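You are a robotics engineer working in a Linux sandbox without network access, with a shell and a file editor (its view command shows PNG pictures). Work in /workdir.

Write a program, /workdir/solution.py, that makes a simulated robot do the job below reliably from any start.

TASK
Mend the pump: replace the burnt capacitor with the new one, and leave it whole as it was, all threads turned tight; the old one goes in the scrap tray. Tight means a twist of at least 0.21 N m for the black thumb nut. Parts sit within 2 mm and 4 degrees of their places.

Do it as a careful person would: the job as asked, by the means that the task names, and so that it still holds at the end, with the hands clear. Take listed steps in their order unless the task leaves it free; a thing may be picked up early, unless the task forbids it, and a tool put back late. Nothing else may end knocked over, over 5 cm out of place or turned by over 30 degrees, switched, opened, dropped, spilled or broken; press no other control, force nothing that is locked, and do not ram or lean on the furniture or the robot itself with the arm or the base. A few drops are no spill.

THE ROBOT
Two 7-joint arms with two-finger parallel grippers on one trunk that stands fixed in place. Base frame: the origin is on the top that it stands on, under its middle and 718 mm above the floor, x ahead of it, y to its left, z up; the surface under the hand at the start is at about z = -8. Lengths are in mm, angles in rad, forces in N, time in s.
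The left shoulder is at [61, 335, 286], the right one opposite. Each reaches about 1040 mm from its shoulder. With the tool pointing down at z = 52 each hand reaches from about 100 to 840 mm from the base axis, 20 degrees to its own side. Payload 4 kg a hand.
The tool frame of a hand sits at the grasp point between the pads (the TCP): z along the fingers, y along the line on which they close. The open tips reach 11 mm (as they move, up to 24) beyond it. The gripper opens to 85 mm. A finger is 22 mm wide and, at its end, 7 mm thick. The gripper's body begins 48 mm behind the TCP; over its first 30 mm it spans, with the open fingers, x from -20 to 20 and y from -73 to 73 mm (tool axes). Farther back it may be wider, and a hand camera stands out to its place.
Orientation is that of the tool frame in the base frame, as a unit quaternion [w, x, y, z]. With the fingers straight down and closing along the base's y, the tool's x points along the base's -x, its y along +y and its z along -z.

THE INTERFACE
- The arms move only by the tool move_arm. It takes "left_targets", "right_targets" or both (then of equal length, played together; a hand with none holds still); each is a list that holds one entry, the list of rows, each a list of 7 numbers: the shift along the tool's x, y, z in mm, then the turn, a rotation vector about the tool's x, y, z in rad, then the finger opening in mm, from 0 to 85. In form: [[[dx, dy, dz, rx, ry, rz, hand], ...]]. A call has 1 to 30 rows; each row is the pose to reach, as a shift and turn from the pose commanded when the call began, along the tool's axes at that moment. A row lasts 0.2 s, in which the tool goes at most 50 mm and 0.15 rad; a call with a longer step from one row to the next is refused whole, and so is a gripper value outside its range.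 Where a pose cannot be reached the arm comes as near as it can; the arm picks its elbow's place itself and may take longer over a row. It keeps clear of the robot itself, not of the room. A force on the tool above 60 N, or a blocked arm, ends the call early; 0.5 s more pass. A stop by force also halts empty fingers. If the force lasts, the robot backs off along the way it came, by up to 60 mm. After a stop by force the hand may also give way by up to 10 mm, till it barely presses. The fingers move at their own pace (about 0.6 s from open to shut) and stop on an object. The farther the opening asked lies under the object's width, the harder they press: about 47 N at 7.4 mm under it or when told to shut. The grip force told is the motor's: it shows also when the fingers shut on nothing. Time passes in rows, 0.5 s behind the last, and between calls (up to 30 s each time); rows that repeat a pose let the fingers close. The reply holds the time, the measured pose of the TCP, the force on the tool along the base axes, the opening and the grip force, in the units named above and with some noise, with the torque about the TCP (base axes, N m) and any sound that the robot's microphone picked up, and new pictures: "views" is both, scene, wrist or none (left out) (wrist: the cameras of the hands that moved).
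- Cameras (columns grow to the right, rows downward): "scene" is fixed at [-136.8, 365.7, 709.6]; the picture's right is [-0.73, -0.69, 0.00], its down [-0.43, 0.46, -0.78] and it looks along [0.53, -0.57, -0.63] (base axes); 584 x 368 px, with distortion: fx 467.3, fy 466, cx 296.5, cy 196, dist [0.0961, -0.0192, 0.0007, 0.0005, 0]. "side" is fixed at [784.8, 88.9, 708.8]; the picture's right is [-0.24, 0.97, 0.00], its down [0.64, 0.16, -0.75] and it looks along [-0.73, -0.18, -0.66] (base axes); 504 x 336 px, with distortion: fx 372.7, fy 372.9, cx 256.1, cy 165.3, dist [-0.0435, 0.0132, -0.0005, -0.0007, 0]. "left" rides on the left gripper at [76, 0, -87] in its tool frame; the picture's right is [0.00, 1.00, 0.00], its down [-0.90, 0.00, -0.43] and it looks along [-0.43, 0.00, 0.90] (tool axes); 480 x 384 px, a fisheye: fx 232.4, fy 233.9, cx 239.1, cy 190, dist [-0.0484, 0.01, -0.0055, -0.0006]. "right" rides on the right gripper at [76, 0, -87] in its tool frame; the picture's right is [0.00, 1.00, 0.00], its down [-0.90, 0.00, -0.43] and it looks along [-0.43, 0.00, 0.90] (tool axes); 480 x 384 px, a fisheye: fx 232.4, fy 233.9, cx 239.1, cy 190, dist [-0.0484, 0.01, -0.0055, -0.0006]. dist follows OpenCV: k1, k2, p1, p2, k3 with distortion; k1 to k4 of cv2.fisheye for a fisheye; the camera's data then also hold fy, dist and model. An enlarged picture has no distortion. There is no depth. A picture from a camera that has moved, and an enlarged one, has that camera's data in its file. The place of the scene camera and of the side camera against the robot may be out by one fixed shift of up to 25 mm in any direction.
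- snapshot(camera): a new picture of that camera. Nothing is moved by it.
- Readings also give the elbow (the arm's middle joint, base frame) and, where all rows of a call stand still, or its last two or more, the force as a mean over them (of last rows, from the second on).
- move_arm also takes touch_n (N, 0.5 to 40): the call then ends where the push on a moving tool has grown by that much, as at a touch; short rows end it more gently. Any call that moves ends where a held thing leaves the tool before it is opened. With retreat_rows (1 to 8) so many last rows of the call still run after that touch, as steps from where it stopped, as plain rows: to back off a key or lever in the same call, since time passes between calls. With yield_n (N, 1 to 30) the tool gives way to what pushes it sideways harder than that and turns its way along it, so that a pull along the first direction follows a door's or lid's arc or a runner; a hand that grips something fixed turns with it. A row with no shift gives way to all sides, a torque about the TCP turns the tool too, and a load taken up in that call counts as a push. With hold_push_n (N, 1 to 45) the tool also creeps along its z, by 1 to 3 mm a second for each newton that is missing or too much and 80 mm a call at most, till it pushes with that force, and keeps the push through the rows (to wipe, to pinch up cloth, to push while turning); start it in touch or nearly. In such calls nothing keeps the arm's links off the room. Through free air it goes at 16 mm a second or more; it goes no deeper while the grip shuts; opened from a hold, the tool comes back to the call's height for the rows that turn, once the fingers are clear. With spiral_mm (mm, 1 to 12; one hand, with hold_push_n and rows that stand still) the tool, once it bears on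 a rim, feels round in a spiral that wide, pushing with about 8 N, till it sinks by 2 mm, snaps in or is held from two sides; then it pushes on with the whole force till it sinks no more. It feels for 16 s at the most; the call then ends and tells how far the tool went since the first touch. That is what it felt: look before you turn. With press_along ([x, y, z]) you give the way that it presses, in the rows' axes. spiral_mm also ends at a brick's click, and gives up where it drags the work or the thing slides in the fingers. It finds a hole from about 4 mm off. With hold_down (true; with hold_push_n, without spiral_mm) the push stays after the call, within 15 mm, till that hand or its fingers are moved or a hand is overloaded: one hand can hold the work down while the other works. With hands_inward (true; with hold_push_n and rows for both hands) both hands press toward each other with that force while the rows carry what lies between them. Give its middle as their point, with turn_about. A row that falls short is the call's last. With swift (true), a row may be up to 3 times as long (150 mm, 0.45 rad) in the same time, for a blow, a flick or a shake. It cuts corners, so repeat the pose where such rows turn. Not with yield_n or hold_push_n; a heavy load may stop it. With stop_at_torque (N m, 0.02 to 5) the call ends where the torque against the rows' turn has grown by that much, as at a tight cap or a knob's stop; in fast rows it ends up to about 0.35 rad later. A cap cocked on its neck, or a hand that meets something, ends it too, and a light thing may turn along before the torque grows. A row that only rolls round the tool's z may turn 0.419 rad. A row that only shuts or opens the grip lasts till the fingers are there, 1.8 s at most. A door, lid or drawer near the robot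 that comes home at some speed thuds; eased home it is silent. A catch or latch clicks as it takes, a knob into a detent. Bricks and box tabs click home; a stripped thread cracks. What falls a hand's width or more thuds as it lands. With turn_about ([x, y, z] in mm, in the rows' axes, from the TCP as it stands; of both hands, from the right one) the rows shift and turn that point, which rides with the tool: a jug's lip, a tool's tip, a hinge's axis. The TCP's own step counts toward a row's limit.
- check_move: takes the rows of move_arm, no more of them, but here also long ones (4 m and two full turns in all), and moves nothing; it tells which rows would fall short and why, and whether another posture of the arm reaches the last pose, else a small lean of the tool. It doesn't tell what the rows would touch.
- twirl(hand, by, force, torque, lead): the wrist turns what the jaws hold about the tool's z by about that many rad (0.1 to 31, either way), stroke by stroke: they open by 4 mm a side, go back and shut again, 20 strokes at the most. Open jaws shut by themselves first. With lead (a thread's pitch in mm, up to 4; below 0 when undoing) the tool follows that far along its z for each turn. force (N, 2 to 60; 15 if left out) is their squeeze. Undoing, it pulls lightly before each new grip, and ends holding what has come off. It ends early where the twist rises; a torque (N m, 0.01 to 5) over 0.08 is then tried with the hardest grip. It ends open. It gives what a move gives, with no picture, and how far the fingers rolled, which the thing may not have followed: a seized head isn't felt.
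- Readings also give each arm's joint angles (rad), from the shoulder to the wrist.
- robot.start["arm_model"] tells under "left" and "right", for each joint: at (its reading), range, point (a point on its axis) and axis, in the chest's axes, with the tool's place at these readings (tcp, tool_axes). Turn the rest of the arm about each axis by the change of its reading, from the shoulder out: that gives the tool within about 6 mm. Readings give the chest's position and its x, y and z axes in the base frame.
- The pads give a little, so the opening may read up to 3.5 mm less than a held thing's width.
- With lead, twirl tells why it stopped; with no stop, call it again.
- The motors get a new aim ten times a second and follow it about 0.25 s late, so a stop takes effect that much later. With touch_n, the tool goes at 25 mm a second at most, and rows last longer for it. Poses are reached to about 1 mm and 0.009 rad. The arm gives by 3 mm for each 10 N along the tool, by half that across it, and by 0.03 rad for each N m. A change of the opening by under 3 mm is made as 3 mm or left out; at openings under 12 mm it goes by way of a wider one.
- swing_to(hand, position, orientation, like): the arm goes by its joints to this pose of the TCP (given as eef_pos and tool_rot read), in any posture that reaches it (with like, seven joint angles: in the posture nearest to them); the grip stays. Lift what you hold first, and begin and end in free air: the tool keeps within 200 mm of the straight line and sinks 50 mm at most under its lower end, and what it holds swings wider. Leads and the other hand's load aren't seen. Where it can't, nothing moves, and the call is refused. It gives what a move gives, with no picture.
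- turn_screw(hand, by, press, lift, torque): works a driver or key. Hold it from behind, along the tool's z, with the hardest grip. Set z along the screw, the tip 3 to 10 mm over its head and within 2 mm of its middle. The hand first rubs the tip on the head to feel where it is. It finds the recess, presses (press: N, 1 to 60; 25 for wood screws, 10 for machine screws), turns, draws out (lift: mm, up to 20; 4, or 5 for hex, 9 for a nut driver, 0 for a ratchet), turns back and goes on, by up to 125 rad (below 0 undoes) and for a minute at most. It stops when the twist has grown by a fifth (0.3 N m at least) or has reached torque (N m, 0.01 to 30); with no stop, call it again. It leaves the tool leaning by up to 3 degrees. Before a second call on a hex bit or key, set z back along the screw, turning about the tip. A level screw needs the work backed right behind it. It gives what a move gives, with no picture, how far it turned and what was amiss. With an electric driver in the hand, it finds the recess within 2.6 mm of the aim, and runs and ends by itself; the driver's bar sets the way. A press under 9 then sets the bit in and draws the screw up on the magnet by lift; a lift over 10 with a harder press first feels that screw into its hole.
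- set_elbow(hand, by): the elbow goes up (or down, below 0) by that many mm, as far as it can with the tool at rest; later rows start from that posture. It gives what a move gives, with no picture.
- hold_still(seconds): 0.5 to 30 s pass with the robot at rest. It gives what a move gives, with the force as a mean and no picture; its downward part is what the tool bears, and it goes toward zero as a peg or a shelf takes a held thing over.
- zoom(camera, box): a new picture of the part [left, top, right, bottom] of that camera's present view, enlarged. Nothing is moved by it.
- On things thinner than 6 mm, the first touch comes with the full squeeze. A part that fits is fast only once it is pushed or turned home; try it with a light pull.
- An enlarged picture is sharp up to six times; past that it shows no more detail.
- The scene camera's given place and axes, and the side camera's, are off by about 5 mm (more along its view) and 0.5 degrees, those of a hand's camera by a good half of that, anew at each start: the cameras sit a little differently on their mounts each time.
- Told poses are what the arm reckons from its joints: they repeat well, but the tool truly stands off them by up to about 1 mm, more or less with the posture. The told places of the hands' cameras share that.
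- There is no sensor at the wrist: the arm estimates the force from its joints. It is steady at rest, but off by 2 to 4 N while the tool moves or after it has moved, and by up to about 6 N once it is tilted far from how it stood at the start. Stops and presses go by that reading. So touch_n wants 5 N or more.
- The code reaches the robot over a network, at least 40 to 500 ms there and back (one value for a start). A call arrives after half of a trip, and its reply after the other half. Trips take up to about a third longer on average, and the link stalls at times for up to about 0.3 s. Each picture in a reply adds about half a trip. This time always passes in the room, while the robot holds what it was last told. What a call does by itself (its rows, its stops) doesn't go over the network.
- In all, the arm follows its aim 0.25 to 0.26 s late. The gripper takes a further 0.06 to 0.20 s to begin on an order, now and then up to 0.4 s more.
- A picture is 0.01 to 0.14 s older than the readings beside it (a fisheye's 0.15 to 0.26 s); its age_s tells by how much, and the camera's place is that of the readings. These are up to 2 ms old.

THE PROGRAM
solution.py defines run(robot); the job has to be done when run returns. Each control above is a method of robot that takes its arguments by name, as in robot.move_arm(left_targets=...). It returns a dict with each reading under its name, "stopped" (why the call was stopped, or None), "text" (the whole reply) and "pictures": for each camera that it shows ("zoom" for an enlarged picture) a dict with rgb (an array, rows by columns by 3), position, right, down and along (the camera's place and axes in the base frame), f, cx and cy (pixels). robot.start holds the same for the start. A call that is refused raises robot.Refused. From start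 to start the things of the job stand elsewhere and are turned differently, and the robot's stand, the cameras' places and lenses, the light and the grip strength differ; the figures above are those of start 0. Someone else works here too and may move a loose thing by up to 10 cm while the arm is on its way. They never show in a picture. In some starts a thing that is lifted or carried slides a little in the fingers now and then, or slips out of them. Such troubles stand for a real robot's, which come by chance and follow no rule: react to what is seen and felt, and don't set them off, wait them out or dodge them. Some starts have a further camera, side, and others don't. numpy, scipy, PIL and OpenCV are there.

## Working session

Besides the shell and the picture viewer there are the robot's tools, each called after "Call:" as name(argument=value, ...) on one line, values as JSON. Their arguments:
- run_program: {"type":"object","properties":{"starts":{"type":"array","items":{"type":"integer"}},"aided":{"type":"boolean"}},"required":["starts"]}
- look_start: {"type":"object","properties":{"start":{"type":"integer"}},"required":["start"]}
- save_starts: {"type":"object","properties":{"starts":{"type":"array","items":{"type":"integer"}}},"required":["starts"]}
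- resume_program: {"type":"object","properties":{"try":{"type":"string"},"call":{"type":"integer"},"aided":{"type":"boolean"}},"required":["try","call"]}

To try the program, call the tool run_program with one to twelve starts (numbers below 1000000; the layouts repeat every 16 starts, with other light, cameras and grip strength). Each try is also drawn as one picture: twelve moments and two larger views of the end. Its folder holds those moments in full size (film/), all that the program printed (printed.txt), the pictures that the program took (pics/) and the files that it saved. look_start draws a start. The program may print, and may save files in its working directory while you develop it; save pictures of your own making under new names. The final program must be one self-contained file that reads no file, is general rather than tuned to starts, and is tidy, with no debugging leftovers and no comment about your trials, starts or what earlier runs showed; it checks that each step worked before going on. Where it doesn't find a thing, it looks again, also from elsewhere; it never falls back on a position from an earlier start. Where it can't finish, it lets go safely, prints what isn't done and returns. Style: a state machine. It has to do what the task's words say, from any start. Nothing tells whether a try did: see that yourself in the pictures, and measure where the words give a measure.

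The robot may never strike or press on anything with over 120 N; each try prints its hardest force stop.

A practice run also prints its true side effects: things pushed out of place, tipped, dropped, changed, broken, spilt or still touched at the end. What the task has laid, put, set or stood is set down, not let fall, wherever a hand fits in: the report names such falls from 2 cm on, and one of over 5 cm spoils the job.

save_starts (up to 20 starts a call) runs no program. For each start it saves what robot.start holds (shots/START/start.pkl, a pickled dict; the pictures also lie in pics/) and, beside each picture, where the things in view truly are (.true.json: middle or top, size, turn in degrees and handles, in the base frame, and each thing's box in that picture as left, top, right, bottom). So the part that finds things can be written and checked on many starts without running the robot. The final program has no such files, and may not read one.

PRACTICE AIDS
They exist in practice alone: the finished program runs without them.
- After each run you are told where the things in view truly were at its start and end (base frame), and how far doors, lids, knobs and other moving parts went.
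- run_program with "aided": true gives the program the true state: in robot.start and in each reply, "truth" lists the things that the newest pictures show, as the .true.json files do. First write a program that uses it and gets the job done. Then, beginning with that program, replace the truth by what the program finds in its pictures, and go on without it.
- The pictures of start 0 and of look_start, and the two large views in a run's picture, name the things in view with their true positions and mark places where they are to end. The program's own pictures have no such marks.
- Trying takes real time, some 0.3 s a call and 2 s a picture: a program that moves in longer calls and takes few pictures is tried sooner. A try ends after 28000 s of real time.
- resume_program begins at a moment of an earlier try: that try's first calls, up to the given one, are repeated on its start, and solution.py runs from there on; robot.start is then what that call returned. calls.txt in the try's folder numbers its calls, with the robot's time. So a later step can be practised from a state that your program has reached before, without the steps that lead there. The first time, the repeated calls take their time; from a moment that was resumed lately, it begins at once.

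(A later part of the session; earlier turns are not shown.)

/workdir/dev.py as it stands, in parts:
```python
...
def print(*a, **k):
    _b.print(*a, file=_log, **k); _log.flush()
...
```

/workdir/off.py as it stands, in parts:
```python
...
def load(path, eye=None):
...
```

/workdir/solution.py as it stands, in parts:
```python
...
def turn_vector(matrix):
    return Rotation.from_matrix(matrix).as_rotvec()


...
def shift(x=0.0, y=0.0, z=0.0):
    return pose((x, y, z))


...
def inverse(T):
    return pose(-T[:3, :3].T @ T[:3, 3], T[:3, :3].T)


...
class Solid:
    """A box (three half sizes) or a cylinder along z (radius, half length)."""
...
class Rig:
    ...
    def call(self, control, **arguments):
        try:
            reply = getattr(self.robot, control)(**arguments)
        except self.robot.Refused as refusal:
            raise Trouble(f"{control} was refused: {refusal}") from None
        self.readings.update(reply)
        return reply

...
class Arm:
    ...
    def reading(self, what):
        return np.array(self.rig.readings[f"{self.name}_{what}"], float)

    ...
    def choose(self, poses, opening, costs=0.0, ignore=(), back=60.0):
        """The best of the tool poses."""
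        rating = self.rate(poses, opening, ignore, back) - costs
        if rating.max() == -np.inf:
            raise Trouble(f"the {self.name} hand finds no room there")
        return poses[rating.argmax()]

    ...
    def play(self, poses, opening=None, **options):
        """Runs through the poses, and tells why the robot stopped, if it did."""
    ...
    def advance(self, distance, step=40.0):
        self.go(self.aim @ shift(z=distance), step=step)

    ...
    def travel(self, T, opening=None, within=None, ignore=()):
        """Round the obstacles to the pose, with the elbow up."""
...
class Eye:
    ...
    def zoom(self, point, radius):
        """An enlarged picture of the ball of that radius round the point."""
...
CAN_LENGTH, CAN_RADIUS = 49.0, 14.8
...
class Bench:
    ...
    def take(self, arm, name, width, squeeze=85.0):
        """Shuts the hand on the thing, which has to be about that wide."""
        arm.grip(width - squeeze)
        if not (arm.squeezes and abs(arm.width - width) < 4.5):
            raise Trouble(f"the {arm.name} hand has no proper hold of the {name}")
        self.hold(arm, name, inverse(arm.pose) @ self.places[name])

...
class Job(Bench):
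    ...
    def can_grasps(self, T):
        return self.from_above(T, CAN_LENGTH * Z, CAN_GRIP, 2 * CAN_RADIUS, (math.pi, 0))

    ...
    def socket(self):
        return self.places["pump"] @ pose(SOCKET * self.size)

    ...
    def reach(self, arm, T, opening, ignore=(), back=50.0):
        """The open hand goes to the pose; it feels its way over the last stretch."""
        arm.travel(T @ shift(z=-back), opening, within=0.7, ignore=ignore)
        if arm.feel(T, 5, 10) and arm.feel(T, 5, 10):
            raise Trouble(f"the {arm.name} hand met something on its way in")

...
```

View /workdir/runs/011_start13/film.png

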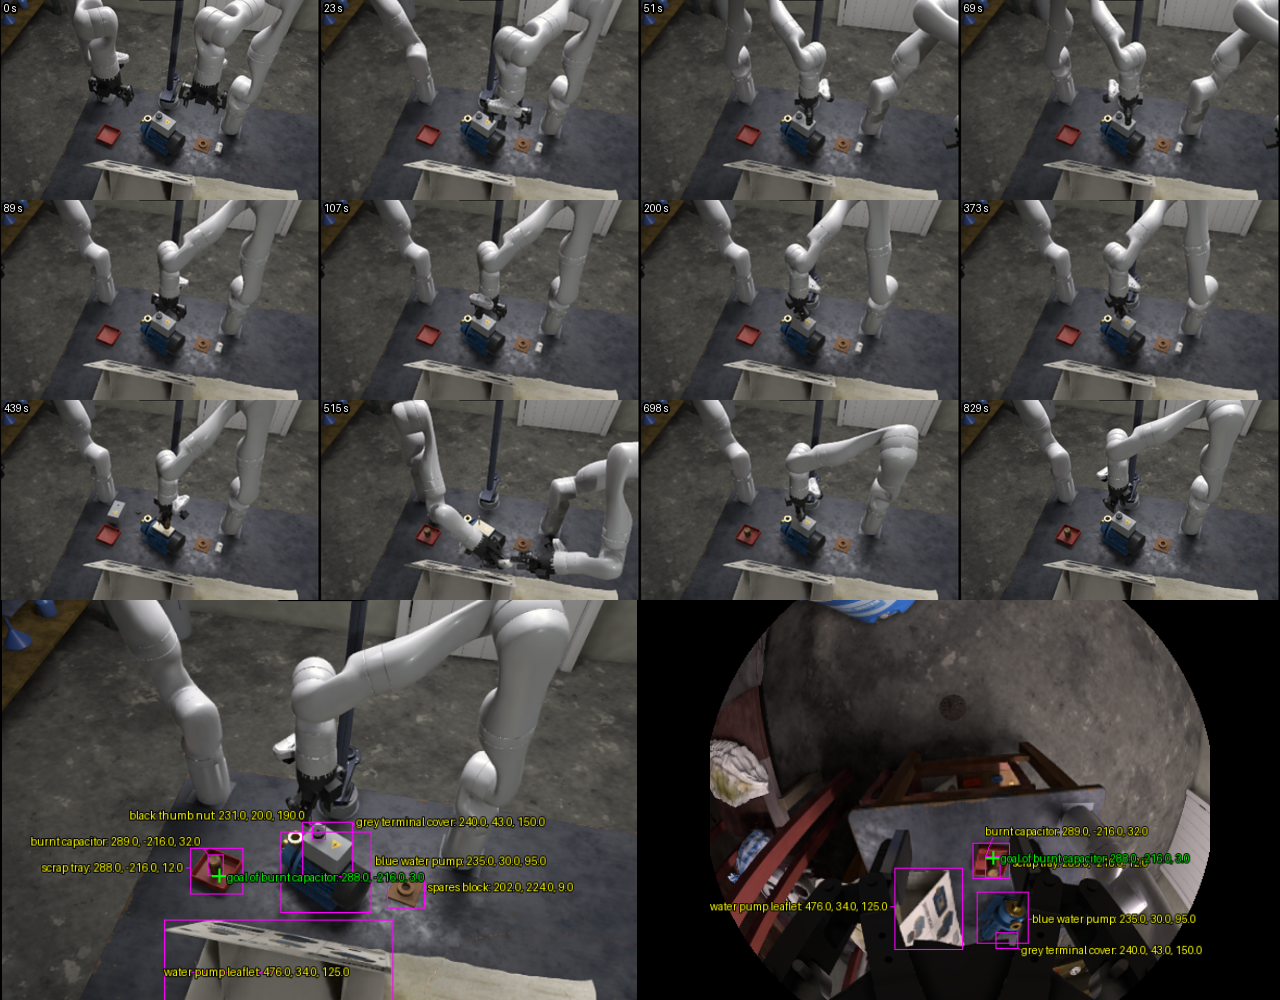

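```bash
cd /workdir && for s in 5 2 15; do echo "=== $s"; grep -A14 "STATE pull_old" runs/011_start$s/log.txt | sed -e 's/q=\[[^]]*\] //' | cut -c1-220; done; for s in 2 15; do echo "=== $s"; sed -n '/STATE hand_over/,$p' runs/011_start$s/log.txt | grep -v picture | sed -e 's/q=\[[^]]*\] //' | cut -c1-250; done; grep calibration runs/011*/log.txt
```

```text
=== 5
STATE pull_old Mon Jan  4 04:40:35 2027
  #101 move_arm left n=10  t=315.8 p=[142.8, -82.7, 226.5] F=[-1.0, -1.1, -0.2] M=[0.28, -0.23, 0.1] w=43.7/0.1 
  picture v102_pull_old_zl
  #103 move_arm left n=1  t=316.6 p=[142.7, -83.0, 222.3] F=[-2.2, -1.6, 1.4] M=[0.24, -0.27, 0.01] w=43.7/0.1 
  #104 move_arm left n=1  t=317.4 p=[142.8, -83.1, 222.3] F=[-2.3, -1.6, 1.2] M=[0.24, -0.29, 0.0] w=43.7/0.0 
  #105 move_arm left n=2  t=318.3 p=[142.3, -84.1, 221.0] F=[-1.5, 0.5, 0.8] M=[0.04, -0.11, 0.03] w=43.7/0.0 
  #106 move_arm left n=10 {'touch_n': 10} t=320.9 p=[142.0, -82.9, 171.0] F=[-1.4, 1.0, 0.1] M=[0.11, -0.15, 0.1] w=43.7/0.1 
  #107 move_arm left n=1  t=322.5 p=[142.2, -82.8, 171.3] F=[-1.3, 1.0, 0.0] M=[0.1, -0.22, 0.12] w=29.3/47.6 
  #108 move_arm left n=12  t=326.2 p=[142.5, -82.8, 195.0] F=[-2.1, 0.2, -22.2] M=[0.15, -0.26, -0.15] w=29.3/48.3 
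  #109 move_arm left n=6  t=328.0 p=[143.3, -82.1, 260.5] F=[-1.3, -0.3, -22.9] M=[0.07, -0.21, -0.1] w=29.3/47.8 
  picture v110_pull_old_zl
STATE scrap_old Mon Jan  4 04:40:50 2027
  #111 move_arm left n=9  t=330.5 p=[301.4, -300.2, 172.7] F=[-5.3, 6.6, 22.9] M=[-0.06, 0.36, -0.03] w=29.3/47.0 
  picture v112_scrap_old_fl
  #113 move_arm left n=4  t=332.5 p=[301.8, -305.4, 155.3] F=[-2.5, 1.6, -12.4] M=[0.15, 0.08, -0.13] w=29.3/47.7 stops so far: 1 | stopped in row 4 (left hand): the arm was blocked; the commanded pose is now the measure
=== 2
STATE pull_old Mon Jan  4 04:41:13 2027
  #96 move_arm left n=7  t=335.9 p=[290.1, 14.9, 226.4] F=[-0.4, -0.1, 0.1] M=[-0.09, -0.28, -0.02] w=44.5/0.0 
  picture v097_pull_old_zl
  #98 move_arm left n=1  t=337.4 p=[290.0, 14.7, 221.5] F=[-0.7, 0.3, 0.8] M=[0.0, -0.27, 0.04] w=44.5/0.1 
  #99 move_arm left n=1  t=338.4 p=[290.0, 14.8, 221.7] F=[-0.8, 0.3, 0.9] M=[-0.01, -0.29, 0.04] w=44.5/0.1 
  #100 move_arm left n=2  t=339.5 p=[289.8, 13.4, 221.4] F=[-1.1, 0.9, 0.0] M=[0.0, -0.28, 0.09] w=44.5/0.0 
  #101 move_arm left n=11 {'touch_n': 10} t=342.6 p=[290.2, 12.8, 171.2] F=[0.1, 0.7, 0.9] M=[-0.07, -0.11, 0.09] w=44.5/0.1 
  #102 move_arm left n=1  t=344.5 p=[290.4, 12.8, 171.7] F=[1.0, 0.4, 1.4] M=[-0.04, -0.13, 0.13] w=28.5/47.1 
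  #103 move_arm left n=12  t=347.7 p=[290.9, 13.1, 195.1] F=[-0.3, 0.0, 0.5] M=[0.0, -0.25, -0.12] w=28.5/46.4 heard: pop
  #104 move_arm left n=6  t=349.7 p=[290.6, 13.3, 260.7] F=[0.0, 0.7, -0.4] M=[0.03, -0.21, -0.13] w=28.5/47.3 
  picture v105_pull_old_zl
STATE scrap_old Mon Jan  4 04:41:29 2027
  #106 move_arm left n=10  t=353.4 p=[337.2, -39.7, 352.3] F=[-0.3, 0.4, 0.0] M=[-0.1, -0.02, 0.0] w=28.5/47.2 
  #107 move_arm left n=10  t=356.2 p=[191.0, -277.0, 148.0] F=[-1.1, 0.5, -0.6] M=[-0.06, -0.28, -0.03] w=28.5/46.3 
  picture v108_scrap_old_fl
=== 15
STATE pull_old Mon Jan  4 04:40:44 2027
  #95 move_arm left n=10  t=305.5 p=[329.1, 18.4, 363.1] F=[2.3, -1.2, -0.1] M=[0.3, 0.39, -0.18] w=44.7/0.0 
  #96 move_arm left n=9  t=307.9 p=[257.7, -37.0, 226.8] F=[2.4, -1.4, 1.4] M=[0.12, 0.46, 0.12] w=44.7/0.1 
  picture v097_pull_old_zl
  #98 move_arm left n=1  t=308.9 p=[258.0, -37.1, 221.9] F=[1.4, -1.0, 0.2] M=[0.08, 0.23, 0.04] w=44.7/0.1 
  #99 move_arm left n=1  t=309.7 p=[258.0, -37.0, 222.2] F=[1.4, -1.0, 0.2] M=[0.07, 0.23, 0.07] w=44.7/0.0 
  #100 move_arm left n=2  t=310.7 p=[258.0, -39.0, 222.5] F=[2.9, -1.3, -0.2] M=[-0.02, 0.5, 0.0] w=44.7/0.1 
  #101 move_arm left n=11 {'touch_n': 10} t=313.5 p=[258.7, -38.9, 171.4] F=[1.6, -0.9, -0.1] M=[0.25, 0.18, -0.03] w=44.7/0.1 
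  #102 move_arm left n=1  t=314.5 p=[258.6, -38.9, 171.8] F=[1.3, -0.8, 0.2] M=[0.26, 0.15, -0.01] w=28.1/42.7 
  #103 move_arm left n=12  t=317.5 p=[258.6, -38.6, 196.1] F=[1.0, -1.5, -1.1] M=[0.07, 0.27, -0.05] w=28.1/43.4 heard: pop
  #104 move_arm left n=6  t=319.3 p=[258.6, -39.0, 261.9] F=[1.4, -1.4, -0.3] M=[0.04, 0.37, -0.14] w=28.1/43.2 
  picture v105_pull_old_zl
STATE scrap_old Mon Jan  4 04:40:59 2027
  #106 move_arm left n=7  t=322.3 p=[282.7, -255.6, 150.1] F=[2.5, -1.8, -0.4] M=[-0.03, 0.27, 0.06] w=28.1/42.6 
  picture v107_scrap_old_fl
=== 2
STATE hand_over Mon Jan  4 04:42:27 2027
can seen right [-0.11  0.56 -0.37] [ 0.12 -0.26  0.24] 0.59 0.65 [ 1.05  0.37 38.  ]
between 0 35.584245998773646
between 1 35.58424599877363
meeting 13.520713122599933 [ 400. -160.  160.] [0.   0.84 0.54]
  #135 move_arm right n=12  t=416.9 p=[326.5, 148.0, 213.8] F=[0.1, 0.6, -1.8] M=[-0.14, 0.02, 0.1] w=28.2/47.2 
  #136 move_arm right n=12  t=420.1 p=[380.2, 35.8, 214.4] F=[-0.6, 0.0, -0.5] M=[0.02, -0.07, 0.0] w=28.2/46.8 
  #137 move_arm right n=12  t=423.3 p=[401.6, -69.6, 217.0] F=[-0.4, 0.6, -1.2] M=[-0.13, 0.05, 0.18] w=28.2/46.3 
  #138 swing_to right n=0  t=426.1 p=[401.8, -69.3, 217.2] F=[0.7, 0.8, -1.2] M=[0.03, -0.07, 0.02] w=28.2/47.2 
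  #139 move_arm right n=11  t=429.1 p=[399.9, -156.9, 176.2] F=[-0.7, 0.0, -2.5] M=[0.22, -0.05, -0.03] w=27.5/46.8 
can seen right [ 0.47 -0.03  0.06] [-0.1  -1.    1.16] 0.45 0.68 [ 0.48  0.22 -4.5 ]
  #141 move_arm left n=9  t=433.0 p=[484.4, 258.8, 327.9] F=[1.6, -0.8, 1.5] M=[0.29, 0.11, 0.03] w=49.9/0.1 
  #142 move_arm left n=9  t=435.8 p=[399.5, -44.7, 236.0] F=[1.6, 0.6, 4.1] M=[0.79, 0.24, 0.08] w=49.9/0.1 
  #145 move_arm left n=2  t=437.9 p=[399.6, -86.4, 208.3] F=[1.1, 1.7, 4.0] M=[0.47, 0.05, 0.25] w=49.9/0.2 
  #146 move_arm left n=2  t=439.8 p=[399.8, -87.1, 208.9] F=[0.2, 1.5, 3.5] M=[0.35, 0.07, 0.32] w=49.9/0.0 
can seen left [0.32 0.56 0.63] [-1.62 -1.79 -0.8 ] 0.54 0.37 [-1.03 -0.14 56.25]
  #148 move_arm left n=1  t=441.4 p=[401.6, -91.8, 203.4] F=[0.8, -0.2, 3.0] M=[0.42, 0.12, 0.32] w=49.9/0.1 
  #149 move_arm left n=7 {'touch_n': 10} t=443.6 p=[400.2, -114.9, 188.9] F=[1.8, 0.8, 3.0] M=[0.51, 0.22, 0.07] w=49.9/0.2 
  #150 move_arm left n=1  t=445.3 p=[400.6, -114.6, 189.0] F=[1.3, 1.5, 3.6] M=[0.65, 0.02, 0.19] w=28.5/46.7 
  #151 move_arm right n=1  t=446.7 p=[399.5, -156.4, 176.8] F=[-0.4, 0.7, -1.3] M=[0.0, -0.15, 0.01] w=55.0/0.0 
  #152 move_arm right n=2  t=447.9 p=[399.9, -180.4, 214.6] F=[-1.1, 0.2, -1.2] M=[-0.08, -0.11, -0.03] w=55.0/0.0 
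  #153 move_arm right n=1  t=448.8 p=[399.2, -209.7, 195.8] F=[0.1, -0.6, -0.6] M=[0.1, 0.05, 0.13] w=55.0/0.1 
grasp [[-1.    0.    0.   -0.67]
 [ 0.    1.   -0.    0.25]
 [-0.   -0.   -1.   53.79]]
can seen right [-0.32 -2.11  0.18] [0.22 0.01 0.36] 0.69 0.66 [-1.13  0.25  2.  ]
grasp [[-1.    0.04 -0.   -0.35]
 [ 0.04  1.    0.02 -1.86]
 [ 0.    0.02 -1.   53.62]]
can seen left [ 0.17  1.14 -0.22] [-1.85 -1.32 -0.89] 0.6 0.18 [-0.07 -0.28 80.25]
grasp [[-1.    0.04  0.   -0.48]
 [ 0.04  1.    0.02 -0.72]
 [-0.    0.02 -1.   53.86]]
  #156 move_arm right n=2  t=451.3 p=[398.6, -236.3, 238.5] F=[-0.5, -0.8, -1.1] M=[0.21, 0.03, -0.01] w=55.0/0.0 
  #157 move_arm right n=11  t=454.4 p=[379.7, -559.6, 420.5] F=[1.5, -0.3, -1.2] M=[-0.05, 0.29, -0.08] w=55.0/0.1 
  #158 swing_to right n=0  t=456.8 p=[379.7, -559.8, 420.3] F=[1.1, 0.0, 0.2] M=[0.04, 0.21, -0.03] w=55.0/0.1 
STATE plug_in Mon Jan  4 04:43:20 2027
  #159 move_arm left n=12  t=460.1 p=[289.7, 14.0, 262.5] F=[-0.7, 1.7, 1.1] M=[-0.26, -0.24, 0.06] w=28.5/46.9 
  #160 move_arm left n=1  t=461.2 p=[289.3, 14.2, 262.0] F=[-0.5, 1.1, 1.6] M=[-0.17, -0.18, 0.07] w=28.5/46.0 
  #161 move_arm left n=2  t=462.4 p=[290.6, 13.6, 261.6] F=[-0.1, 0.1, 0.9] M=[-0.03, -0.08, 0.04] w=28.5/46.7 
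  #162 move_arm left n=2  t=463.6 p=[289.7, 13.1, 262.3] F=[-0.1, 0.7, 0.8] M=[-0.11, -0.08, -0.04] w=28.5/46.9 
can seen left [ 0.16 -0.7   0.17] [1.17 0.82 0.55] 0.29 0.09 [  0.6    0.14 -11.5 ]
  #165 move_arm left n=4  t=466.1 p=[289.6, 13.6, 186.1] F=[0.3, -0.5, 0.7] M=[0.06, -0.11, 0.18] w=28.5/47.3 
  #166 move_arm left n=2  t=467.4 p=[289.6, 13.7, 187.1] F=[-0.4, -0.8, 0.6] M=[0.12, -0.21, 0.13] w=28.5/47.2 
  #167 move_arm left n=2  t=468.6 p=[290.5, 14.5, 186.8] F=[-0.2, -0.9, 0.5] M=[0.12, -0.2, 0.06] w=28.5/47.0 
  #169 move_arm left n=23 {'touch_n': 7.0} t=472.2 p=[290.9, 13.6, 182.7] F=[0.9, 0.6, 0.1] M=[0.03, -0.04, 0.02] w=28.5/46.7 stopped in row 11 (left hand): the force on the tool changed by as much as was asked; the commanded pose now lies on the row
PLUG touch True [ -0.12   0.99 -10.65]
  #170 move_arm left n=5 {'hold_push_n': 30.0, 'spiral_mm': 3.0} t=480.9 p=[289.6, 17.2, 172.1] F=[0.1, -0.1, 1.8] M=[-0.06, -0.12, 0.2] w=28.5/46.8 the left tool went since the first touch: [-1.3, 3.8, -10.6] | heard: snap | stopped in row 5 (left h
stopped in row 5 (left hand): it sank and bears again, or is held from two sides; the commanded pose is now the measured one
PLUG pushed [ 3.48 -0.39 -0.06]
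  #171 move_arm left n=1  t=482.0 p=[289.5, 17.2, 171.9] F=[0.0, 0.0, 0.6] M=[-0.08, -0.11, 0.19] w=40.6/0.1 
PLUG open [ 3.49 -0.5   0.14]
  #172 move_arm left n=2  t=483.2 p=[289.5, 17.7, 227.2] F=[0.8, 0.5, -0.7] M=[-0.03, -0.07, -0.12] w=40.6/0.1 
STATE fit_cover Mon Jan  4 04:43:50 2027
  #174 move_arm left n=7  t=485.9 p=[154.0, 53.8, 120.4] F=[0.2, 1.0, 0.8] M=[0.0, -0.16, 0.01] w=74.9/0.0 
cover seen [-0.54  0.07  0.07] 0.16274649619987372
  #176 move_arm left n=1  t=487.3 p=[154.0, 54.6, 100.2] F=[0.7, 1.4, 0.9] M=[-0.14, 0.04, -0.06] w=74.9/0.1 
  #177 move_arm left n=1  t=488.3 p=[154.5, 54.7, 100.4] F=[1.0, 1.3, 0.8] M=[-0.14, 0.09, -0.06] w=74.9/0.0 
  #178 move_arm left n=10 {'touch_n': 10} t=491.1 p=[154.8, 53.8, 50.4] F=[-0.1, 0.6, 1.9] M=[-0.06, 0.01, 0.06] w=74.9/0.1 
  #179 move_arm left n=1  t=492.3 p=[155.0, 53.7, 50.3] F=[-0.6, 1.2, 2.0] M=[-0.1, -0.17, 0.03] w=54.4/27.7 
  #180 move_arm left n=3  t=493.9 p=[154.9, 53.9, 80.8] F=[0.3, 0.1, 0.5] M=[0.1, 0.06, -0.04] w=54.4/27.2 
  #181 move_arm left n=8  t=496.5 p=[292.5, -2.9, 255.8] F=[-0.6, 0.5, 0.4] M=[-0.07, -0.07, 0.12] w=54.4/27.2 
  #182 move_arm left n=1  t=497.5 p=[292.2, -2.9, 256.0] F=[-0.8, 0.5, 0.1] M=[-0.05, -0.1, 0.11] w=54.4/27.4 
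COVER in hand [[ 1.    0.   -0.   -0.54]
 [-0.    1.    0.    0.46]
 [ 0.   -0.    1.    1.06]] 0.37788786670539837
  #184 move_arm left n=1  t=498.9 p=[291.2, -3.2, 240.1] F=[0.3, 0.4, -0.2] M=[-0.01, -0.01, 0.17] w=54.4/27.9 
  #185 move_arm left n=12 {'touch_n': 9} t=502.1 p=[291.3, -3.6, 181.5] F=[-0.3, 0.0, 0.2] M=[0.01, 0.06, 0.06] w=54.4/27.6 
COVER False
  #186 move_arm left n=1  t=503.2 p=[291.3, -3.7, 181.2] F=[0.0, 0.0, 0.0] M=[-0.04, 0.1, 0.07] w=54.4/27.5 
  #187 move_arm left n=20 {'touch_n': 7.0} t=505.4 p=[291.0, -3.5, 178.5] F=[-0.5, 1.0, 1.4] M=[-0.21, -0.01, -0.08] w=54.4/28.1 stopped in row 7 (left hand): the force on the tool changed by as much as was asked; the commanded pose now lies on the r
COVER touch True [  0.11  -0.28 -12.97]
  #188 move_arm left n=1  t=506.6 p=[291.0, -3.6, 178.4] F=[-0.4, 0.7, 0.7] M=[-0.21, -0.02, -0.07] w=66.6/0.1 
  #189 move_arm left n=2  t=508.0 p=[291.5, -4.1, 248.5] F=[-0.1, -0.3, -0.3] M=[-0.03, -0.16, 0.06] w=66.6/0.1 
TROUBLE the cover is not where it was
=== 15
STATE hand_over Mon Jan  4 04:41:41 2027
can seen right [-0.05  0.85  0.01] [-0.08 -0.07 -0.18] 0.57 0.73 [ -0.55  -0.   -57.25]
between 0 35.45259085254661
between 1 35.45259085254661
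meeting 14.271151022832338 [ 400. -160.  160.] [0.   0.64 0.76]
  #131 swing_to right n=0  t=362.3 p=[246.5, 141.0, 85.3] F=[1.0, 1.0, -2.1] M=[-0.12, -0.08, 0.06] w=27.3/42.9 
  #132 move_arm right n=9  t=364.7 p=[325.1, -15.7, 192.2] F=[1.7, -0.3, -2.0] M=[0.11, 0.32, 0.0] w=27.3/43.0 
  #133 move_arm right n=8  t=366.9 p=[399.8, -162.1, 176.4] F=[-0.1, 0.7, -1.4] M=[0.16, -0.05, -0.08] w=27.3/42.5 
can seen right [-0.76  0.24 -0.45] [ 0.65 -0.34  0.13] 0.55 0.73 [ 0.18  0.57 -1.25]
  #135 move_arm left n=10  t=370.5 p=[516.8, 215.7, 328.0] F=[1.5, -1.0, 0.2] M=[0.13, 0.35, -0.11] w=50.4/0.1 
  #136 move_arm left n=9  t=372.9 p=[400.6, -72.1, 263.2] F=[1.6, -1.3, -0.2] M=[0.12, 0.31, -0.35] w=50.4/0.0 
  #139 move_arm left n=2  t=374.2 p=[400.8, -104.1, 224.4] F=[1.2, 0.6, 0.7] M=[0.07, 0.19, 0.02] w=50.4/0.0 
  #140 move_arm left n=2  t=376.0 p=[401.0, -104.7, 226.8] F=[2.4, -0.9, 1.0] M=[0.27, 0.24, -0.27] w=50.4/0.1 
  #141 move_arm left n=2  t=377.0 p=[400.0, -105.4, 227.0] F=[2.0, -0.5, 0.4] M=[0.3, 0.23, -0.25] w=50.4/0.1 
can seen left [ 0.6  -0.73  0.97] [ 0.73 -1.67  0.31] 0.62 0.26 [ -0.08  -0.4  -20.5 ]
  #143 move_arm left n=1  t=378.0 p=[400.8, -108.7, 219.8] F=[1.4, -0.5, 0.8] M=[0.44, 0.24, -0.3] w=50.4/0.0 
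  #144 move_arm left n=2  t=379.0 p=[400.4, -108.4, 221.8] F=[2.3, -0.5, 0.6] M=[0.23, 0.37, -0.35] w=50.4/0.0 
  #145 move_arm left n=8 {'touch_n': 10} t=381.2 p=[399.8, -126.1, 200.1] F=[2.0, -1.2, 0.7] M=[0.62, 0.31, -0.39] w=50.4/0.2 
  #146 move_arm left n=1  t=382.4 p=[399.9, -126.0, 200.8] F=[0.7, -0.6, 0.6] M=[0.32, 0.18, -0.33] w=28.1/42.5 
  #147 move_arm right n=1  t=383.6 p=[399.5, -161.1, 176.4] F=[0.0, 0.6, -0.9] M=[0.21, -0.09, -0.1] w=54.9/0.0 
  #148 move_arm right n=2  t=384.6 p=[399.2, -195.6, 206.4] F=[0.7, 0.8, -1.0] M=[0.28, 0.16, -0.12] w=54.9/0.1 
  #149 move_arm right n=1  t=385.4 p=[399.5, -218.0, 179.2] F=[0.3, 0.4, -1.2] M=[0.3, 0.18, -0.09] w=54.9/0.0 
grasp [[-1.    0.    0.    0.1 ]
 [ 0.    1.   -0.    0.05]
 [-0.   -0.   -1.   53.27]]
can seen right [-0.24  0.05 -1.32] [ 0.07 -0.14 -0.18] 0.63 0.74 [ 0.34 -0.34  1.75]
grasp [[-1.    0.03  0.01  0.34]
 [ 0.03  1.   -0.01  0.1 ]
 [-0.01 -0.01 -1.   54.59]]
can seen left [ 0.13 -0.39  0.75] [ 0.5  -1.28  0.27] 0.55 0.16 [ -0.14   0.7  -90.  ]
grasp [[-1.    0.03 -0.    0.2 ]
 [ 0.03  1.   -0.01 -0.29]
 [ 0.   -0.01 -1.   53.84]]
  #152 move_arm right n=2  t=387.0 p=[399.6, -256.4, 211.7] F=[0.9, 0.2, -1.2] M=[0.18, -0.07, -0.04] w=54.9/0.1 
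  #153 move_arm right n=10  t=389.8 p=[380.1, -560.0, 420.5] F=[1.1, 2.0, -0.4] M=[-0.35, 0.11, -0.01] w=54.9/0.1 
STATE plug_in Mon Jan  4 04:42:20 2027
  #154 move_arm left n=9  t=392.2 p=[273.0, -104.5, 248.4] F=[1.9, 0.2, 0.6] M=[-0.11, 0.09, -0.16] w=28.1/42.7 
  #155 move_arm left n=8  t=394.4 p=[258.5, -38.5, 263.1] F=[0.7, -1.9, 0.6] M=[0.17, -0.03, 0.16] w=28.1/42.5 
  #156 move_arm left n=1  t=395.2 p=[258.4, -38.5, 263.0] F=[0.6, -1.9, 0.3] M=[0.19, -0.04, 0.09] w=28.1/43.3 
  #157 move_arm left n=2  t=396.3 p=[257.3, -39.1, 263.4] F=[0.9, -2.5, 0.0] M=[0.13, 0.23, -0.24] w=28.1/42.7 
can seen left [-0.4  -0.04 -0.01] [-1.07 -1.71 -0.47] 0.51 0.2 [ 0.28 -0.15 55.75]
  #160 move_arm left n=4  t=398.1 p=[257.9, -38.3, 187.3] F=[0.8, -1.1, 0.0] M=[0.24, 0.2, 0.06] w=28.1/42.8 
  #161 move_arm left n=2  t=399.1 p=[258.0, -39.2, 188.3] F=[0.7, -1.1, 0.7] M=[-0.03, 0.24, -0.28] w=28.1/42.9 
  #162 move_arm left n=2  t=400.1 p=[257.3, -38.6, 188.1] F=[1.1, -0.9, -0.6] M=[-0.05, 0.19, -0.3] w=28.1/42.3 
  #164 move_arm left n=22 {'touch_n': 7.0} t=403.2 p=[257.2, -38.2, 183.2] F=[1.5, -0.9, 0.4] M=[0.23, 0.31, -0.08] w=28.1/42.8 stopped in row 12 (left hand): the force on the tool changed by as much as was asked; the commanded pose now lies on the r
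PLUG touch True [-0.51 -0.1  -9.58]
  #165 move_arm left n=5 {'hold_push_n': 30.0, 'spiral_mm': 3.0} t=408.9 p=[258.5, -38.0, 173.1] F=[0.1, -1.3, 2.0] M=[0.16, 0.06, -0.19] w=28.1/43.0 the left tool went since the first touch: [1.4, 0.4, -10.0] | heard: snap | stopped in row 5 (left h
stopped in row 5 (left hand): it sank and bears again, or is held from two sides; the commanded pose is now the measured one
PLUG pushed [-0.47 -1.28  0.54]
  #166 move_arm left n=1  t=409.9 p=[258.5, -38.0, 173.0] F=[1.1, -1.7, 1.5] M=[0.21, 0.16, -0.19] w=40.3/0.0 
PLUG open [-0.47 -1.28  0.64]
  #167 move_arm left n=2  t=410.9 p=[258.6, -38.2, 228.5] F=[1.4, -0.9, 0.3] M=[0.03, 0.35, 0.02] w=40.3/0.1 
STATE fit_cover Mon Jan  4 04:42:47 2027
  #169 move_arm left n=7  t=413.2 p=[135.1, -208.5, 123.2] F=[1.1, -2.0, 1.3] M=[0.24, 0.25, -0.04] w=75.7/0.0 
cover seen [-0.79 -0.04 -0.68] 0.04976957494508041
  #171 move_arm left n=1  t=414.2 p=[134.6, -207.2, 102.2] F=[2.6, -1.9, 0.6] M=[0.31, 0.49, -0.05] w=75.7/0.1 
  #172 move_arm left n=1  t=415.0 p=[134.8, -207.1, 102.3] F=[2.3, -1.9, 0.8] M=[0.32, 0.44, -0.01] w=75.7/0.0 
  #173 move_arm left n=10 {'touch_n': 10} t=417.6 p=[135.7, -207.7, 53.1] F=[0.7, -1.7, -0.2] M=[0.22, 0.29, 0.07] w=75.7/0.1 
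  #174 move_arm left n=1  t=419.3 p=[135.6, -207.6, 53.0] F=[0.9, -2.5, -1.0] M=[0.31, 0.23, 0.03] w=53.6/24.9 
  #175 move_arm left n=3  t=420.5 p=[135.5, -208.4, 83.3] F=[1.9, -1.8, 0.4] M=[0.3, 0.17, -0.18] w=53.6/25.2 
  #176 move_arm left n=10  t=423.3 p=[315.2, -18.5, 344.7] F=[1.7, -0.4, 0.5] M=[0.19, 0.14, -0.07] w=53.6/24.9 
  #177 move_arm left n=10  t=425.9 p=[261.5, -54.9, 256.7] F=[0.7, 0.0, -0.2] M=[-0.09, 0.13, -0.11] w=53.6/24.9 
  #178 move_arm left n=1  t=426.7 p=[261.6, -54.5, 256.8] F=[0.7, -0.2, -0.5] M=[-0.09, 0.13, -0.11] w=53.6/25.6 
COVER in hand [[  0.16   0.96  -0.21 -41.71]
 [ -0.94   0.21   0.26 -40.95]
 [  0.3    0.16   0.94   4.48]] 71.4296210702064
  #180 move_arm left n=11  t=429.8 p=[284.0, -33.1, 244.6] F=[0.7, -1.7, 0.2] M=[-0.03, -0.09, 0.0] w=53.6/25.0 
  #181 move_arm left n=12 {'touch_n': 9} t=431.9 p=[284.7, -33.2, 222.3] F=[0.7, -1.1, 1.1] M=[-0.04, -0.01, 0.02] w=53.6/25.2 stopped in row 7 (left hand): the force on the tool changed by as much as was asked; the commanded pose now lies on the row
COVER True
  #182 move_arm left n=1  t=432.7 p=[282.1, -36.5, 187.7] F=[0.6, -8.6, -0.3] M=[-0.25, 0.14, 0.07] w=53.6/25.7 
  #183 move_arm left n=2  t=433.7 p=[282.8, -34.1, 188.3] F=[0.0, -9.8, 2.3] M=[-0.2, -0.08, 0.12] w=53.6/26.1 
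  #184 move_arm left n=2  t=434.7 p=[284.1, -32.9, 187.1] F=[0.7, -8.2, 2.6] M=[-0.49, 0.18, 0.39] w=53.6/25.7 
  #185 move_arm left n=20 {'touch_n': 7.0} t=439.2 p=[285.6, -36.7, 174.2] F=[1.7, -4.9, -0.4] M=[-0.16, -0.07, 0.2] w=53.6/25.8 stopped in row 19 (left hand): the force on the tool changed by as much as was asked; the commanded pose now lies on the 
COVER touch True [ 1.04  2.77 -4.29]
  #186 move_arm left n=1  t=440.8 p=[285.6, -36.6, 174.1] F=[1.3, -0.1, 1.1] M=[-0.02, -0.01, 0.13] w=65.5/0.3 
  #187 move_arm left n=2  t=441.8 p=[299.7, -52.1, 240.8] F=[1.6, -1.6, -0.1] M=[0.21, 0.27, 0.09] w=65.5/0.1 
TROUBLE the cover is not where it was
runs/011_start13/log.txt:calibration right 8 [-0.94 -1.   -1.38  0.01 -0.21 -0.08] [230.91  20.8  181.57] 0.9900601003662932 0.2514380419686688
runs/011_start13/log.txt:calibration left 8 [-1.56 -3.93  3.21 -0.02 -0.06 -0.04] [231.01  19.67 181.95] 0.9954668211754494 0.3098147985610922
runs/011_start15/log.txt:calibration right 8 [-3.54  1.97 -4.03  0.08  0.77  0.34] [265.6  -75.58 173.87] 0.9519647803564095 0.45191005009382934
runs/011_start15/log.txt:calibration left 8 [ 0.67 -4.94  4.45 -0.24  0.8   0.19] [265.79 -76.11 173.51] 0.9525970224547232 0.5291262617512302
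runs/011_start2/log.txt:calibration right 8 [-1.64 -1.29  3.17 -0.38  0.35  0.17] [292.48 -24.57 174.14] 0.9720062468715053 0.3382361999652801
runs/011_start2/log.txt:calibration left 8 [-1.62 -2.73  2.16 -0.36  0.29  0.11] [293.08 -25.24 174.03] 0.9705475300685558 0.505233711761349
runs/011_start5/log.txt:calibration right 8 [ 0.16  3.94 -4.27  0.12 -0.13 -0.08] [ 157.99 -120.03  173.68] 1.0004769445835318 0.3575385609831301
runs/011_start5/log.txt:calibration left 8 [ 0.34 -1.25  1.35 -0.31 -0.44 -0.16] [ 156.6  -119.67  174.44] 0.9886890968515307 0.6314668196178275
```

```bash
cd /workdir && ls runs/011_start13/*.png | xargs -n1 basename | tr '\n' ' '; cat mont.py; cat off.py
```

```text
film.png v000_start_fl.png v000_start_fr.png v002_survey_fr.png v004_survey_fl.png v007_survey_fl.png v010_survey_fr.png v013_survey_fr.png v016_survey_fl.png v020_measure_zr.png v022_measure_zr.png v024_measure_zr.png v026_measure_zr.png v029_measure_zr.png v031_measure_zr.png v033_measure_zr.png v035_measure_zr.png v042_measure_zl.png v044_measure_zl.png v046_measure_zl.png v048_measure_zl.png v051_measure_zl.png v053_measure_zl.png v055_measure_zl.png v057_measure_zl.png v061_unscrew_zl.png v072_unscrew_zl.png v080_park_nut_zl.png v081_park_nut_fl.png v083_lift_cover_zl.png v097_pull_old_zl.png v105_pull_old_zl.png v107_scrap_old_fl.png v120_pick_new_fr.png v121_pick_new_zr.png v124_pick_new_zr.png v126_pick_new_zr.png v132_hand_over_zr.png v135_hand_over_zr.png v137_hand_over_fl.png v138_hand_over_fr.png v142_hand_over_zl.png v149_hand_over_zr.png v150_hand_over_zl.png v160_plug_in_zl.png v161_plug_in_zl.png v164_plug_in_zl.png v169_plug_in_zl.png v171_fit_cover_zl.png v179_fit_cover_zl.png v189_fit_cover_zl.png v191_screw_on_zl.png v199_screw_on_zl.png v208_screw_on_zl.png import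 sys,cv2,numpy as np
out,cols=sys.argv[1],int(sys.argv[2]); fs=sys.argv[3:]
S=int(__import__('os').environ.get('S',480))
ims=[]
for f in fs:
    im=cv2.imread(f); k=S/max(im.shape[:2])
    if abs(k-1)>1e-6: im=cv2.resize(im,None,fx=k,fy=k,interpolation=cv2.INTER_AREA if k<1 else cv2.INTER_CUBIC)
    ims.append((f,im))
H=max(i.shape[0] for _,i in ims);W=max(i.shape[1] for _,i in ims)
res=[]
for f,im in ims:
    im=cv2.copyMakeBorder(im,0,H-im.shape[0],0,W-im.shape[1],0)
    p=f.split('/'); lab=(p[1].split('_')[-1]+' ' if len(p)>2 else '')+p[-1][:-4]
    cv2.putText(im,lab,(4,16),0,0.5,(0,255,255),1); res.append(im)
while len(res)%cols: res.append(np.zeros_like(res[0]))
cv2.imwrite('/workdir/view/'+out+'.png',np.vstack([np.hstack(res[i:i+cols]) for i in range(0,len(res),cols)]))
# offline helpers: load the sources and saved views
import glob, pickle, types, sys, os
def load_src():
    g = {}
    for f in sorted(glob.glob('/workdir/src/*.py')):
        exec(compile(open(f).read(), f, 'exec'), g)
    return g
globals().update({k: v for k, v in load_src().items() if not k.startswith('__')})
np.set_printoptions(precision=2, suppress=True, linewidth=220)
class FakeEye:
    def __init__(self): self.correction = np.zeros(6)
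def load(path, eye=None):
    path = path.rsplit('.', 1)[0] if path.endswith(('.png', '.pkl')) else path
    d = pickle.load(open(path + '.pkl', 'rb'))
    v = View.__new__(View); v.__dict__.update(d)
    v.rgb = cv2.imread(path + '.png')[:, :, ::-1].copy()
    if eye is None:
        eye = FakeEye(); eye.correction = d.get('correction', np.zeros(6)).copy()
    v.eye = eye; v.path = path
    return v
def draw(v, pts, colour=(0, 255, 0), im=None, r=1):
    if im is None: im = v.rgb[:, :, ::-1].copy()
    for p in np.reshape(v.project(pts), (-1, 2)):
        if np.abs(p).max() < 5000: cv2.circle(im, (int(round(p[0] * 16)), int(round(p[1] * 16))), r * 16, colour, -1, cv2.LINE_AA, 4)
    return im
def sheet(name, ims, cols=4, size=360, labels=None):
    out = []
    for i, im in enumerate(ims):
        k = size / max(im.shape[:2]); im = cv2.resize(im, None, fx=k, fy=k, interpolation=cv2.INTER_AREA if k < 1 else cv2.INTER_CUBIC)
        if im.ndim == 2: im = cv2.cvtColor(im, cv2.COLOR_GRAY2BGR)
        if labels: cv2.putText(im, str(labels[i]), (4, 14), 0, 0.45, (0, 255, 255), 1)
        out.append(im)
    H = max(i.shape[0] for i in out); W = max(i.shape[1] for i in out)
    out = [cv2.copyMakeBorder(i, 0, H - i.shape[0], 0, W - i.shape[1], 0) for i in out]
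    while len(out) % cols: out.append(np.zeros_like(out[0]))
    cv2.imwrite(f'/workdir/view/{name}.png', np.vstack([np.hstack(out[i:i + cols]) for i in range(0, len(out), cols)]))
```

```bash
cd /workdir/runs && S=400 python3 ../mont.py a 4 011_start13/v{097_pull_old_zl,105_pull_old_zl,160_plug_in_zl,164_plug_in_zl,169_plug_in_zl,179_fit_cover_zl,189_fit_cover_zl,208_screw_on_zl,137_hand_over_fl,142_hand_over_zl,149_hand_over_zr,150_hand_over_zl}.png; ls 011_start2/*plug* 011_start2/*fit* 011_start15/*plug* 011_start15/*fit* | grep png
```

```text
011_start15/v158_plug_in_zl.png
011_start15/v159_plug_in_zl.png
011_start15/v163_plug_in_zl.png
011_start15/v168_plug_in_zl.png
011_start15/v170_fit_cover_zl.png
011_start15/v179_fit_cover_zl.png
011_start15/v188_fit_cover_zl.png
011_start15/v189_fit_cover_fl.png
011_start15/v190_fit_cover_fr.png
011_start2/v163_plug_in_zl.png
011_start2/v164_plug_in_zl.png
011_start2/v168_plug_in_zl.png
011_start2/v173_plug_in_zl.png
011_start2/v175_fit_cover_zl.png
011_start2/v183_fit_cover_zl.png
011_start2/v190_fit_cover_zl.png
011_start2/v191_fit_cover_fl.png
011_start2/v192_fit_cover_fr.png
```

View /workdir/view/a.png

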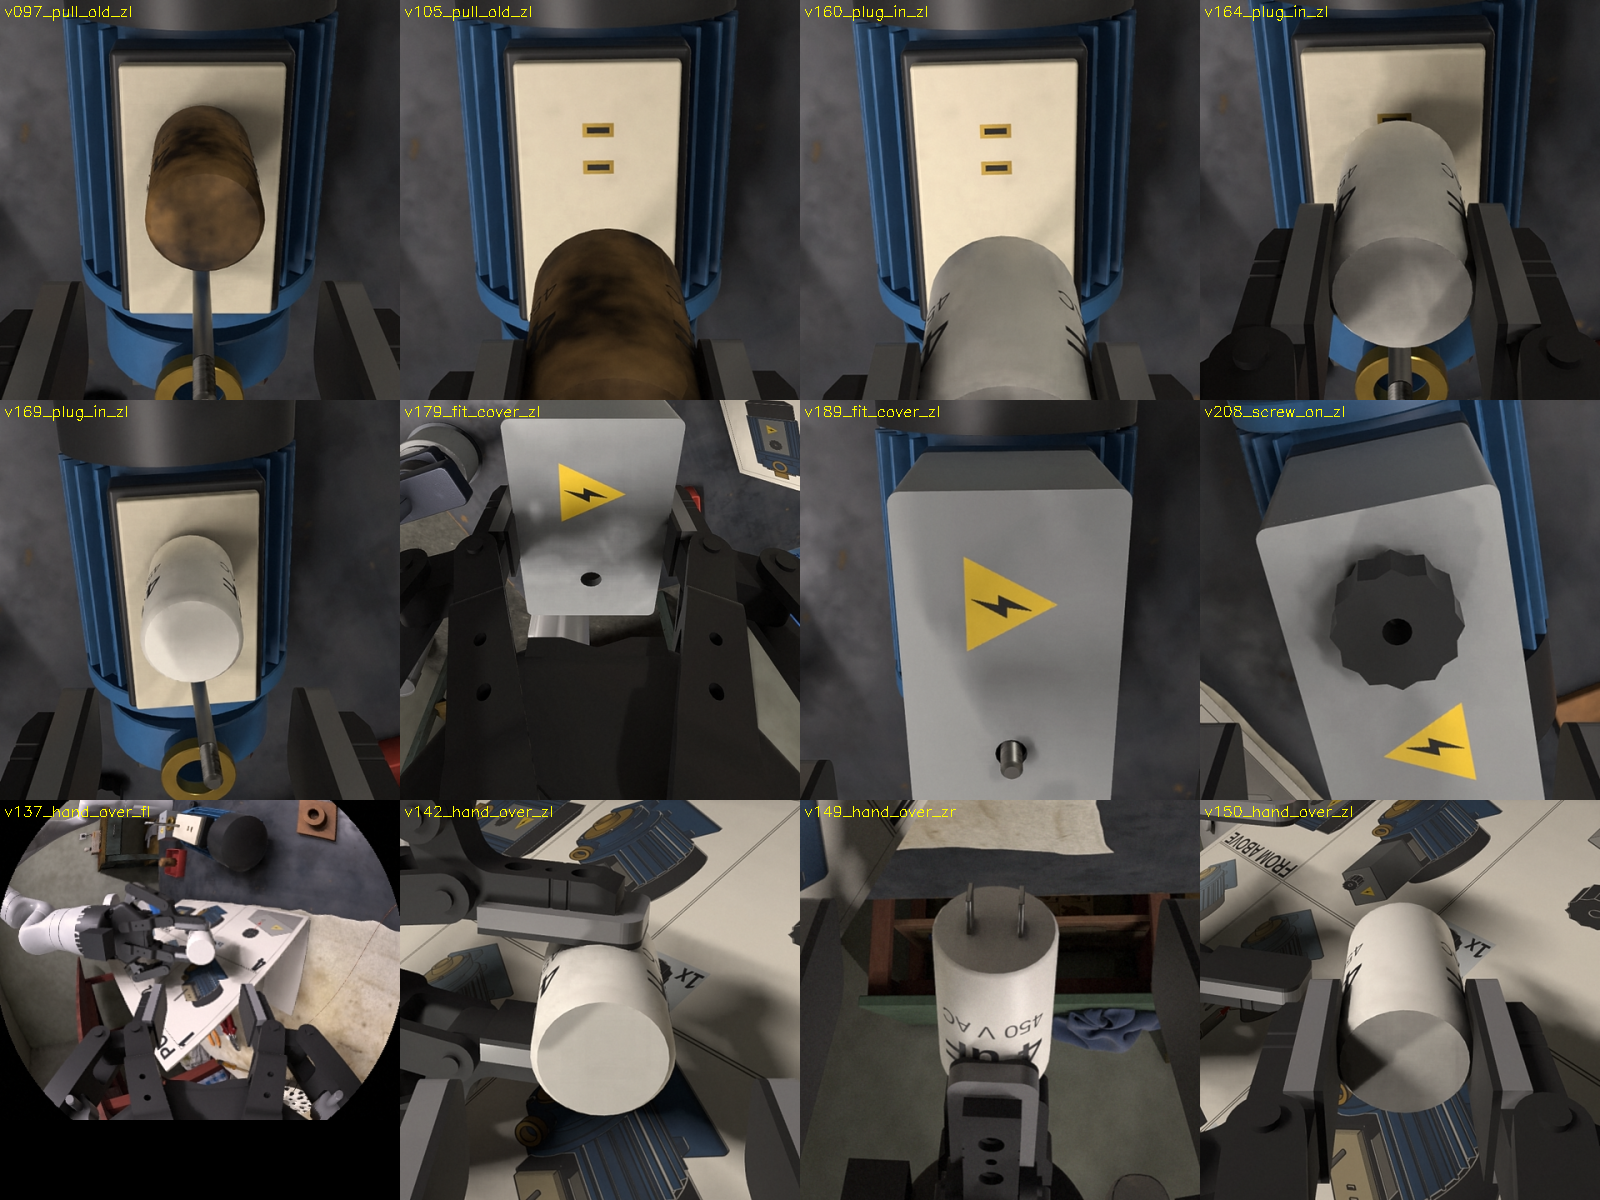

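```bash
cd /workdir && cat > mk.py <<'EOF'
# mk.py SCRIPT [RUNFOLDER JOBFILE] -> solution.py
import sys, glob, pickle, base64, zlib, numpy as np
txt = ''.join(open(f).read() for f in sorted(glob.glob('src/*.py'))) + open('dev.py').read()
if len(sys.argv) > 2:
    folder, jobf = sys.argv[2], sys.argv[3]
    s = int(folder.rstrip('/').split('start')[-1])
    try:
        st = pickle.load(open(f'{folder}/start.pk', 'rb'))
    except FileNotFoundError:
        st = pickle.load(open(f'shots/{s}/start.pkl', 'rb'))
    st = dict(st); st['pictures'] = {k: dict(v, rgb=np.zeros_like(v['rgb'])) for k, v in st['pictures'].items() if k in ('left', 'right')}
    job = pickle.load(open(glob.glob(f'{folder}/job*{jobf}*.pk')[0], 'rb'))
    txt += f"SAVED = {base64.b64encode(zlib.compress(pickle.dumps((st, job)))).decode()!r}\n"
txt += open(sys.argv[1]).read()
open('solution.py', 'w').write(txt)
EOF
cat >> dev.py <<'EOF'
def load_job(robot):
    import base64, zlib
    st, d = pickle.loads(zlib.decompress(base64.b64decode(SAVED)))
    class R:
        start = st
        def __getattr__(self, k): return getattr(robot, k)
    job = DEV['job'] = Job(R()); rig = job.rig
    rig.readings.update(robot.start); rig.call('hold_still', seconds=0.5)
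    job.size, job.places, job.footprints, rig.table = d['size'], d['places'], d['footprints'], d['table']
    rig.solids = {k: [Solid(inverse(a), *h) for a, h in v] for k, v in d['solids'].items()}
    job.main, job.helper = rig.arms if d['main'] == 'left' else rig.arms[::-1]
    for a, v in zip(rig.arms, d['arms']):
        a.opening, a.holds, a.grasp, a.held_width, a.load, a.aim, a.eye.correction = v
    for k, v in d.get('more', {}).items(): setattr(job, k, v)
    return job
EOF
ls runs/011_start13/*.pk; sed -n '94,106p' runs/011_start13/calls.txt | cut -c1-150
cat > x1.py <<'EOF'
def settle(arm, T, tol=0.2, tries=4):
    aim = T
    for i in range(tries):
        arm.play([aim @ shift(z=-5), aim @ shift(z=-3), aim @ shift(z=-1.5), aim])
        D = inverse(T) @ arm.pose
        print('   settle', D[:3, 3], np.degrees(turn_vector(D[:3, :3])))
        if np.linalg.norm(D[:2, 3]) < tol: break
        aim = aim @ inverse(D)
def run(robot):
    job = load_job(robot); arm = job.main; DEV['state'] = 'x'
    T = arm.choose(job.can_grasps(job.socket), 44, np.array([0, 3]), ('old', 'stud'))
    arm.travel(T @ shift(z=-55), 44)
    job.reach(arm, T, 44)
    job.take(arm, 'old', 2 * CAN_RADIUS * job.size)
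    T = arm.pose; A = arm.aim
    def rel(): return (inverse(T) @ arm.pose)[:3, 3]
    for k in range(1, 16):
        arm.play([A @ shift(z=-k * 1.2)] * 2); print('PULL', k * 1.2, rel(), arm.reading('wrist_force'))
    for dx, dy in ((0, 0), (0.5, 0), (-0.5, 0), (1, 0), (-1, 0), (0, 0.5), (0, -0.5), (0, 1), (0, -1), (1.6, 0), (0, 1.6), (-1.6, 0), (0, -1.6), (2.4, 0), (0, 2.4)):
        settle(arm, T @ shift(dx, dy, -13))
        A = arm.aim
        s = arm.play([A @ shift(z=0.8 * k) for k in range(1, 17)], touch_n=7.0)
        print('PECK', dx, dy, rel(), arm.reading('wrist_force'), bool(s))
        for z in (6, 8, 10, 12, 14):
            arm.play([A @ shift(z=z)] * 2); print('   PUSH', z, rel(), arm.reading('wrist_force'))
            if arm.reading('wrist_force')[2] > 25: break
        if (dx, dy) == (0, 0):
            for z in (16, 18, 20, 22):
                arm.play([A @ shift(z=z)] * 2); print('   PUSH', z, rel(), arm.reading('wrist_force'))
        arm.play([arm.aim @ shift(z=-k * 2.5) for k in range(1, 11)])
    arm.advance(-50); arm.eye.zoom(job.socket[:3, 3], 50)
EOF
python3 mk.py x1.py runs/011_start13 pull_old
```

```text
runs/011_start13/job016_measure.pk
runs/011_start13/job057_unscrew.pk
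runs/011_start13/job072_park_nut.pk
runs/011_start13/job081_lift_cover.pk
runs/011_start13/job090_park_cover.pk
runs/011_start13/job095_pull_old.pk
runs/011_start13/job105_scrap_old.pk
runs/011_start13/job112_pick_new.pk
runs/011_start13/job131_hand_over.pk
runs/011_start13/job154_plug_in.pk
runs/011_start13/job169_fit_cover.pk
runs/011_start13/job189_screw_on.pk
94 422.2 s move_arm
95 423.7 s move_arm
96 427.1 s move_arm
97 427.5 s zoom
98 428.9 s move_arm
99 430.0 s move_arm
100 431.4 s move_arm
101 434.5 s move_arm
102 436.0 s move_arm
103 439.4 s move_arm
104 441.5 s move_arm
105 441.9 s zoom
106 444.9 s move_arm
```

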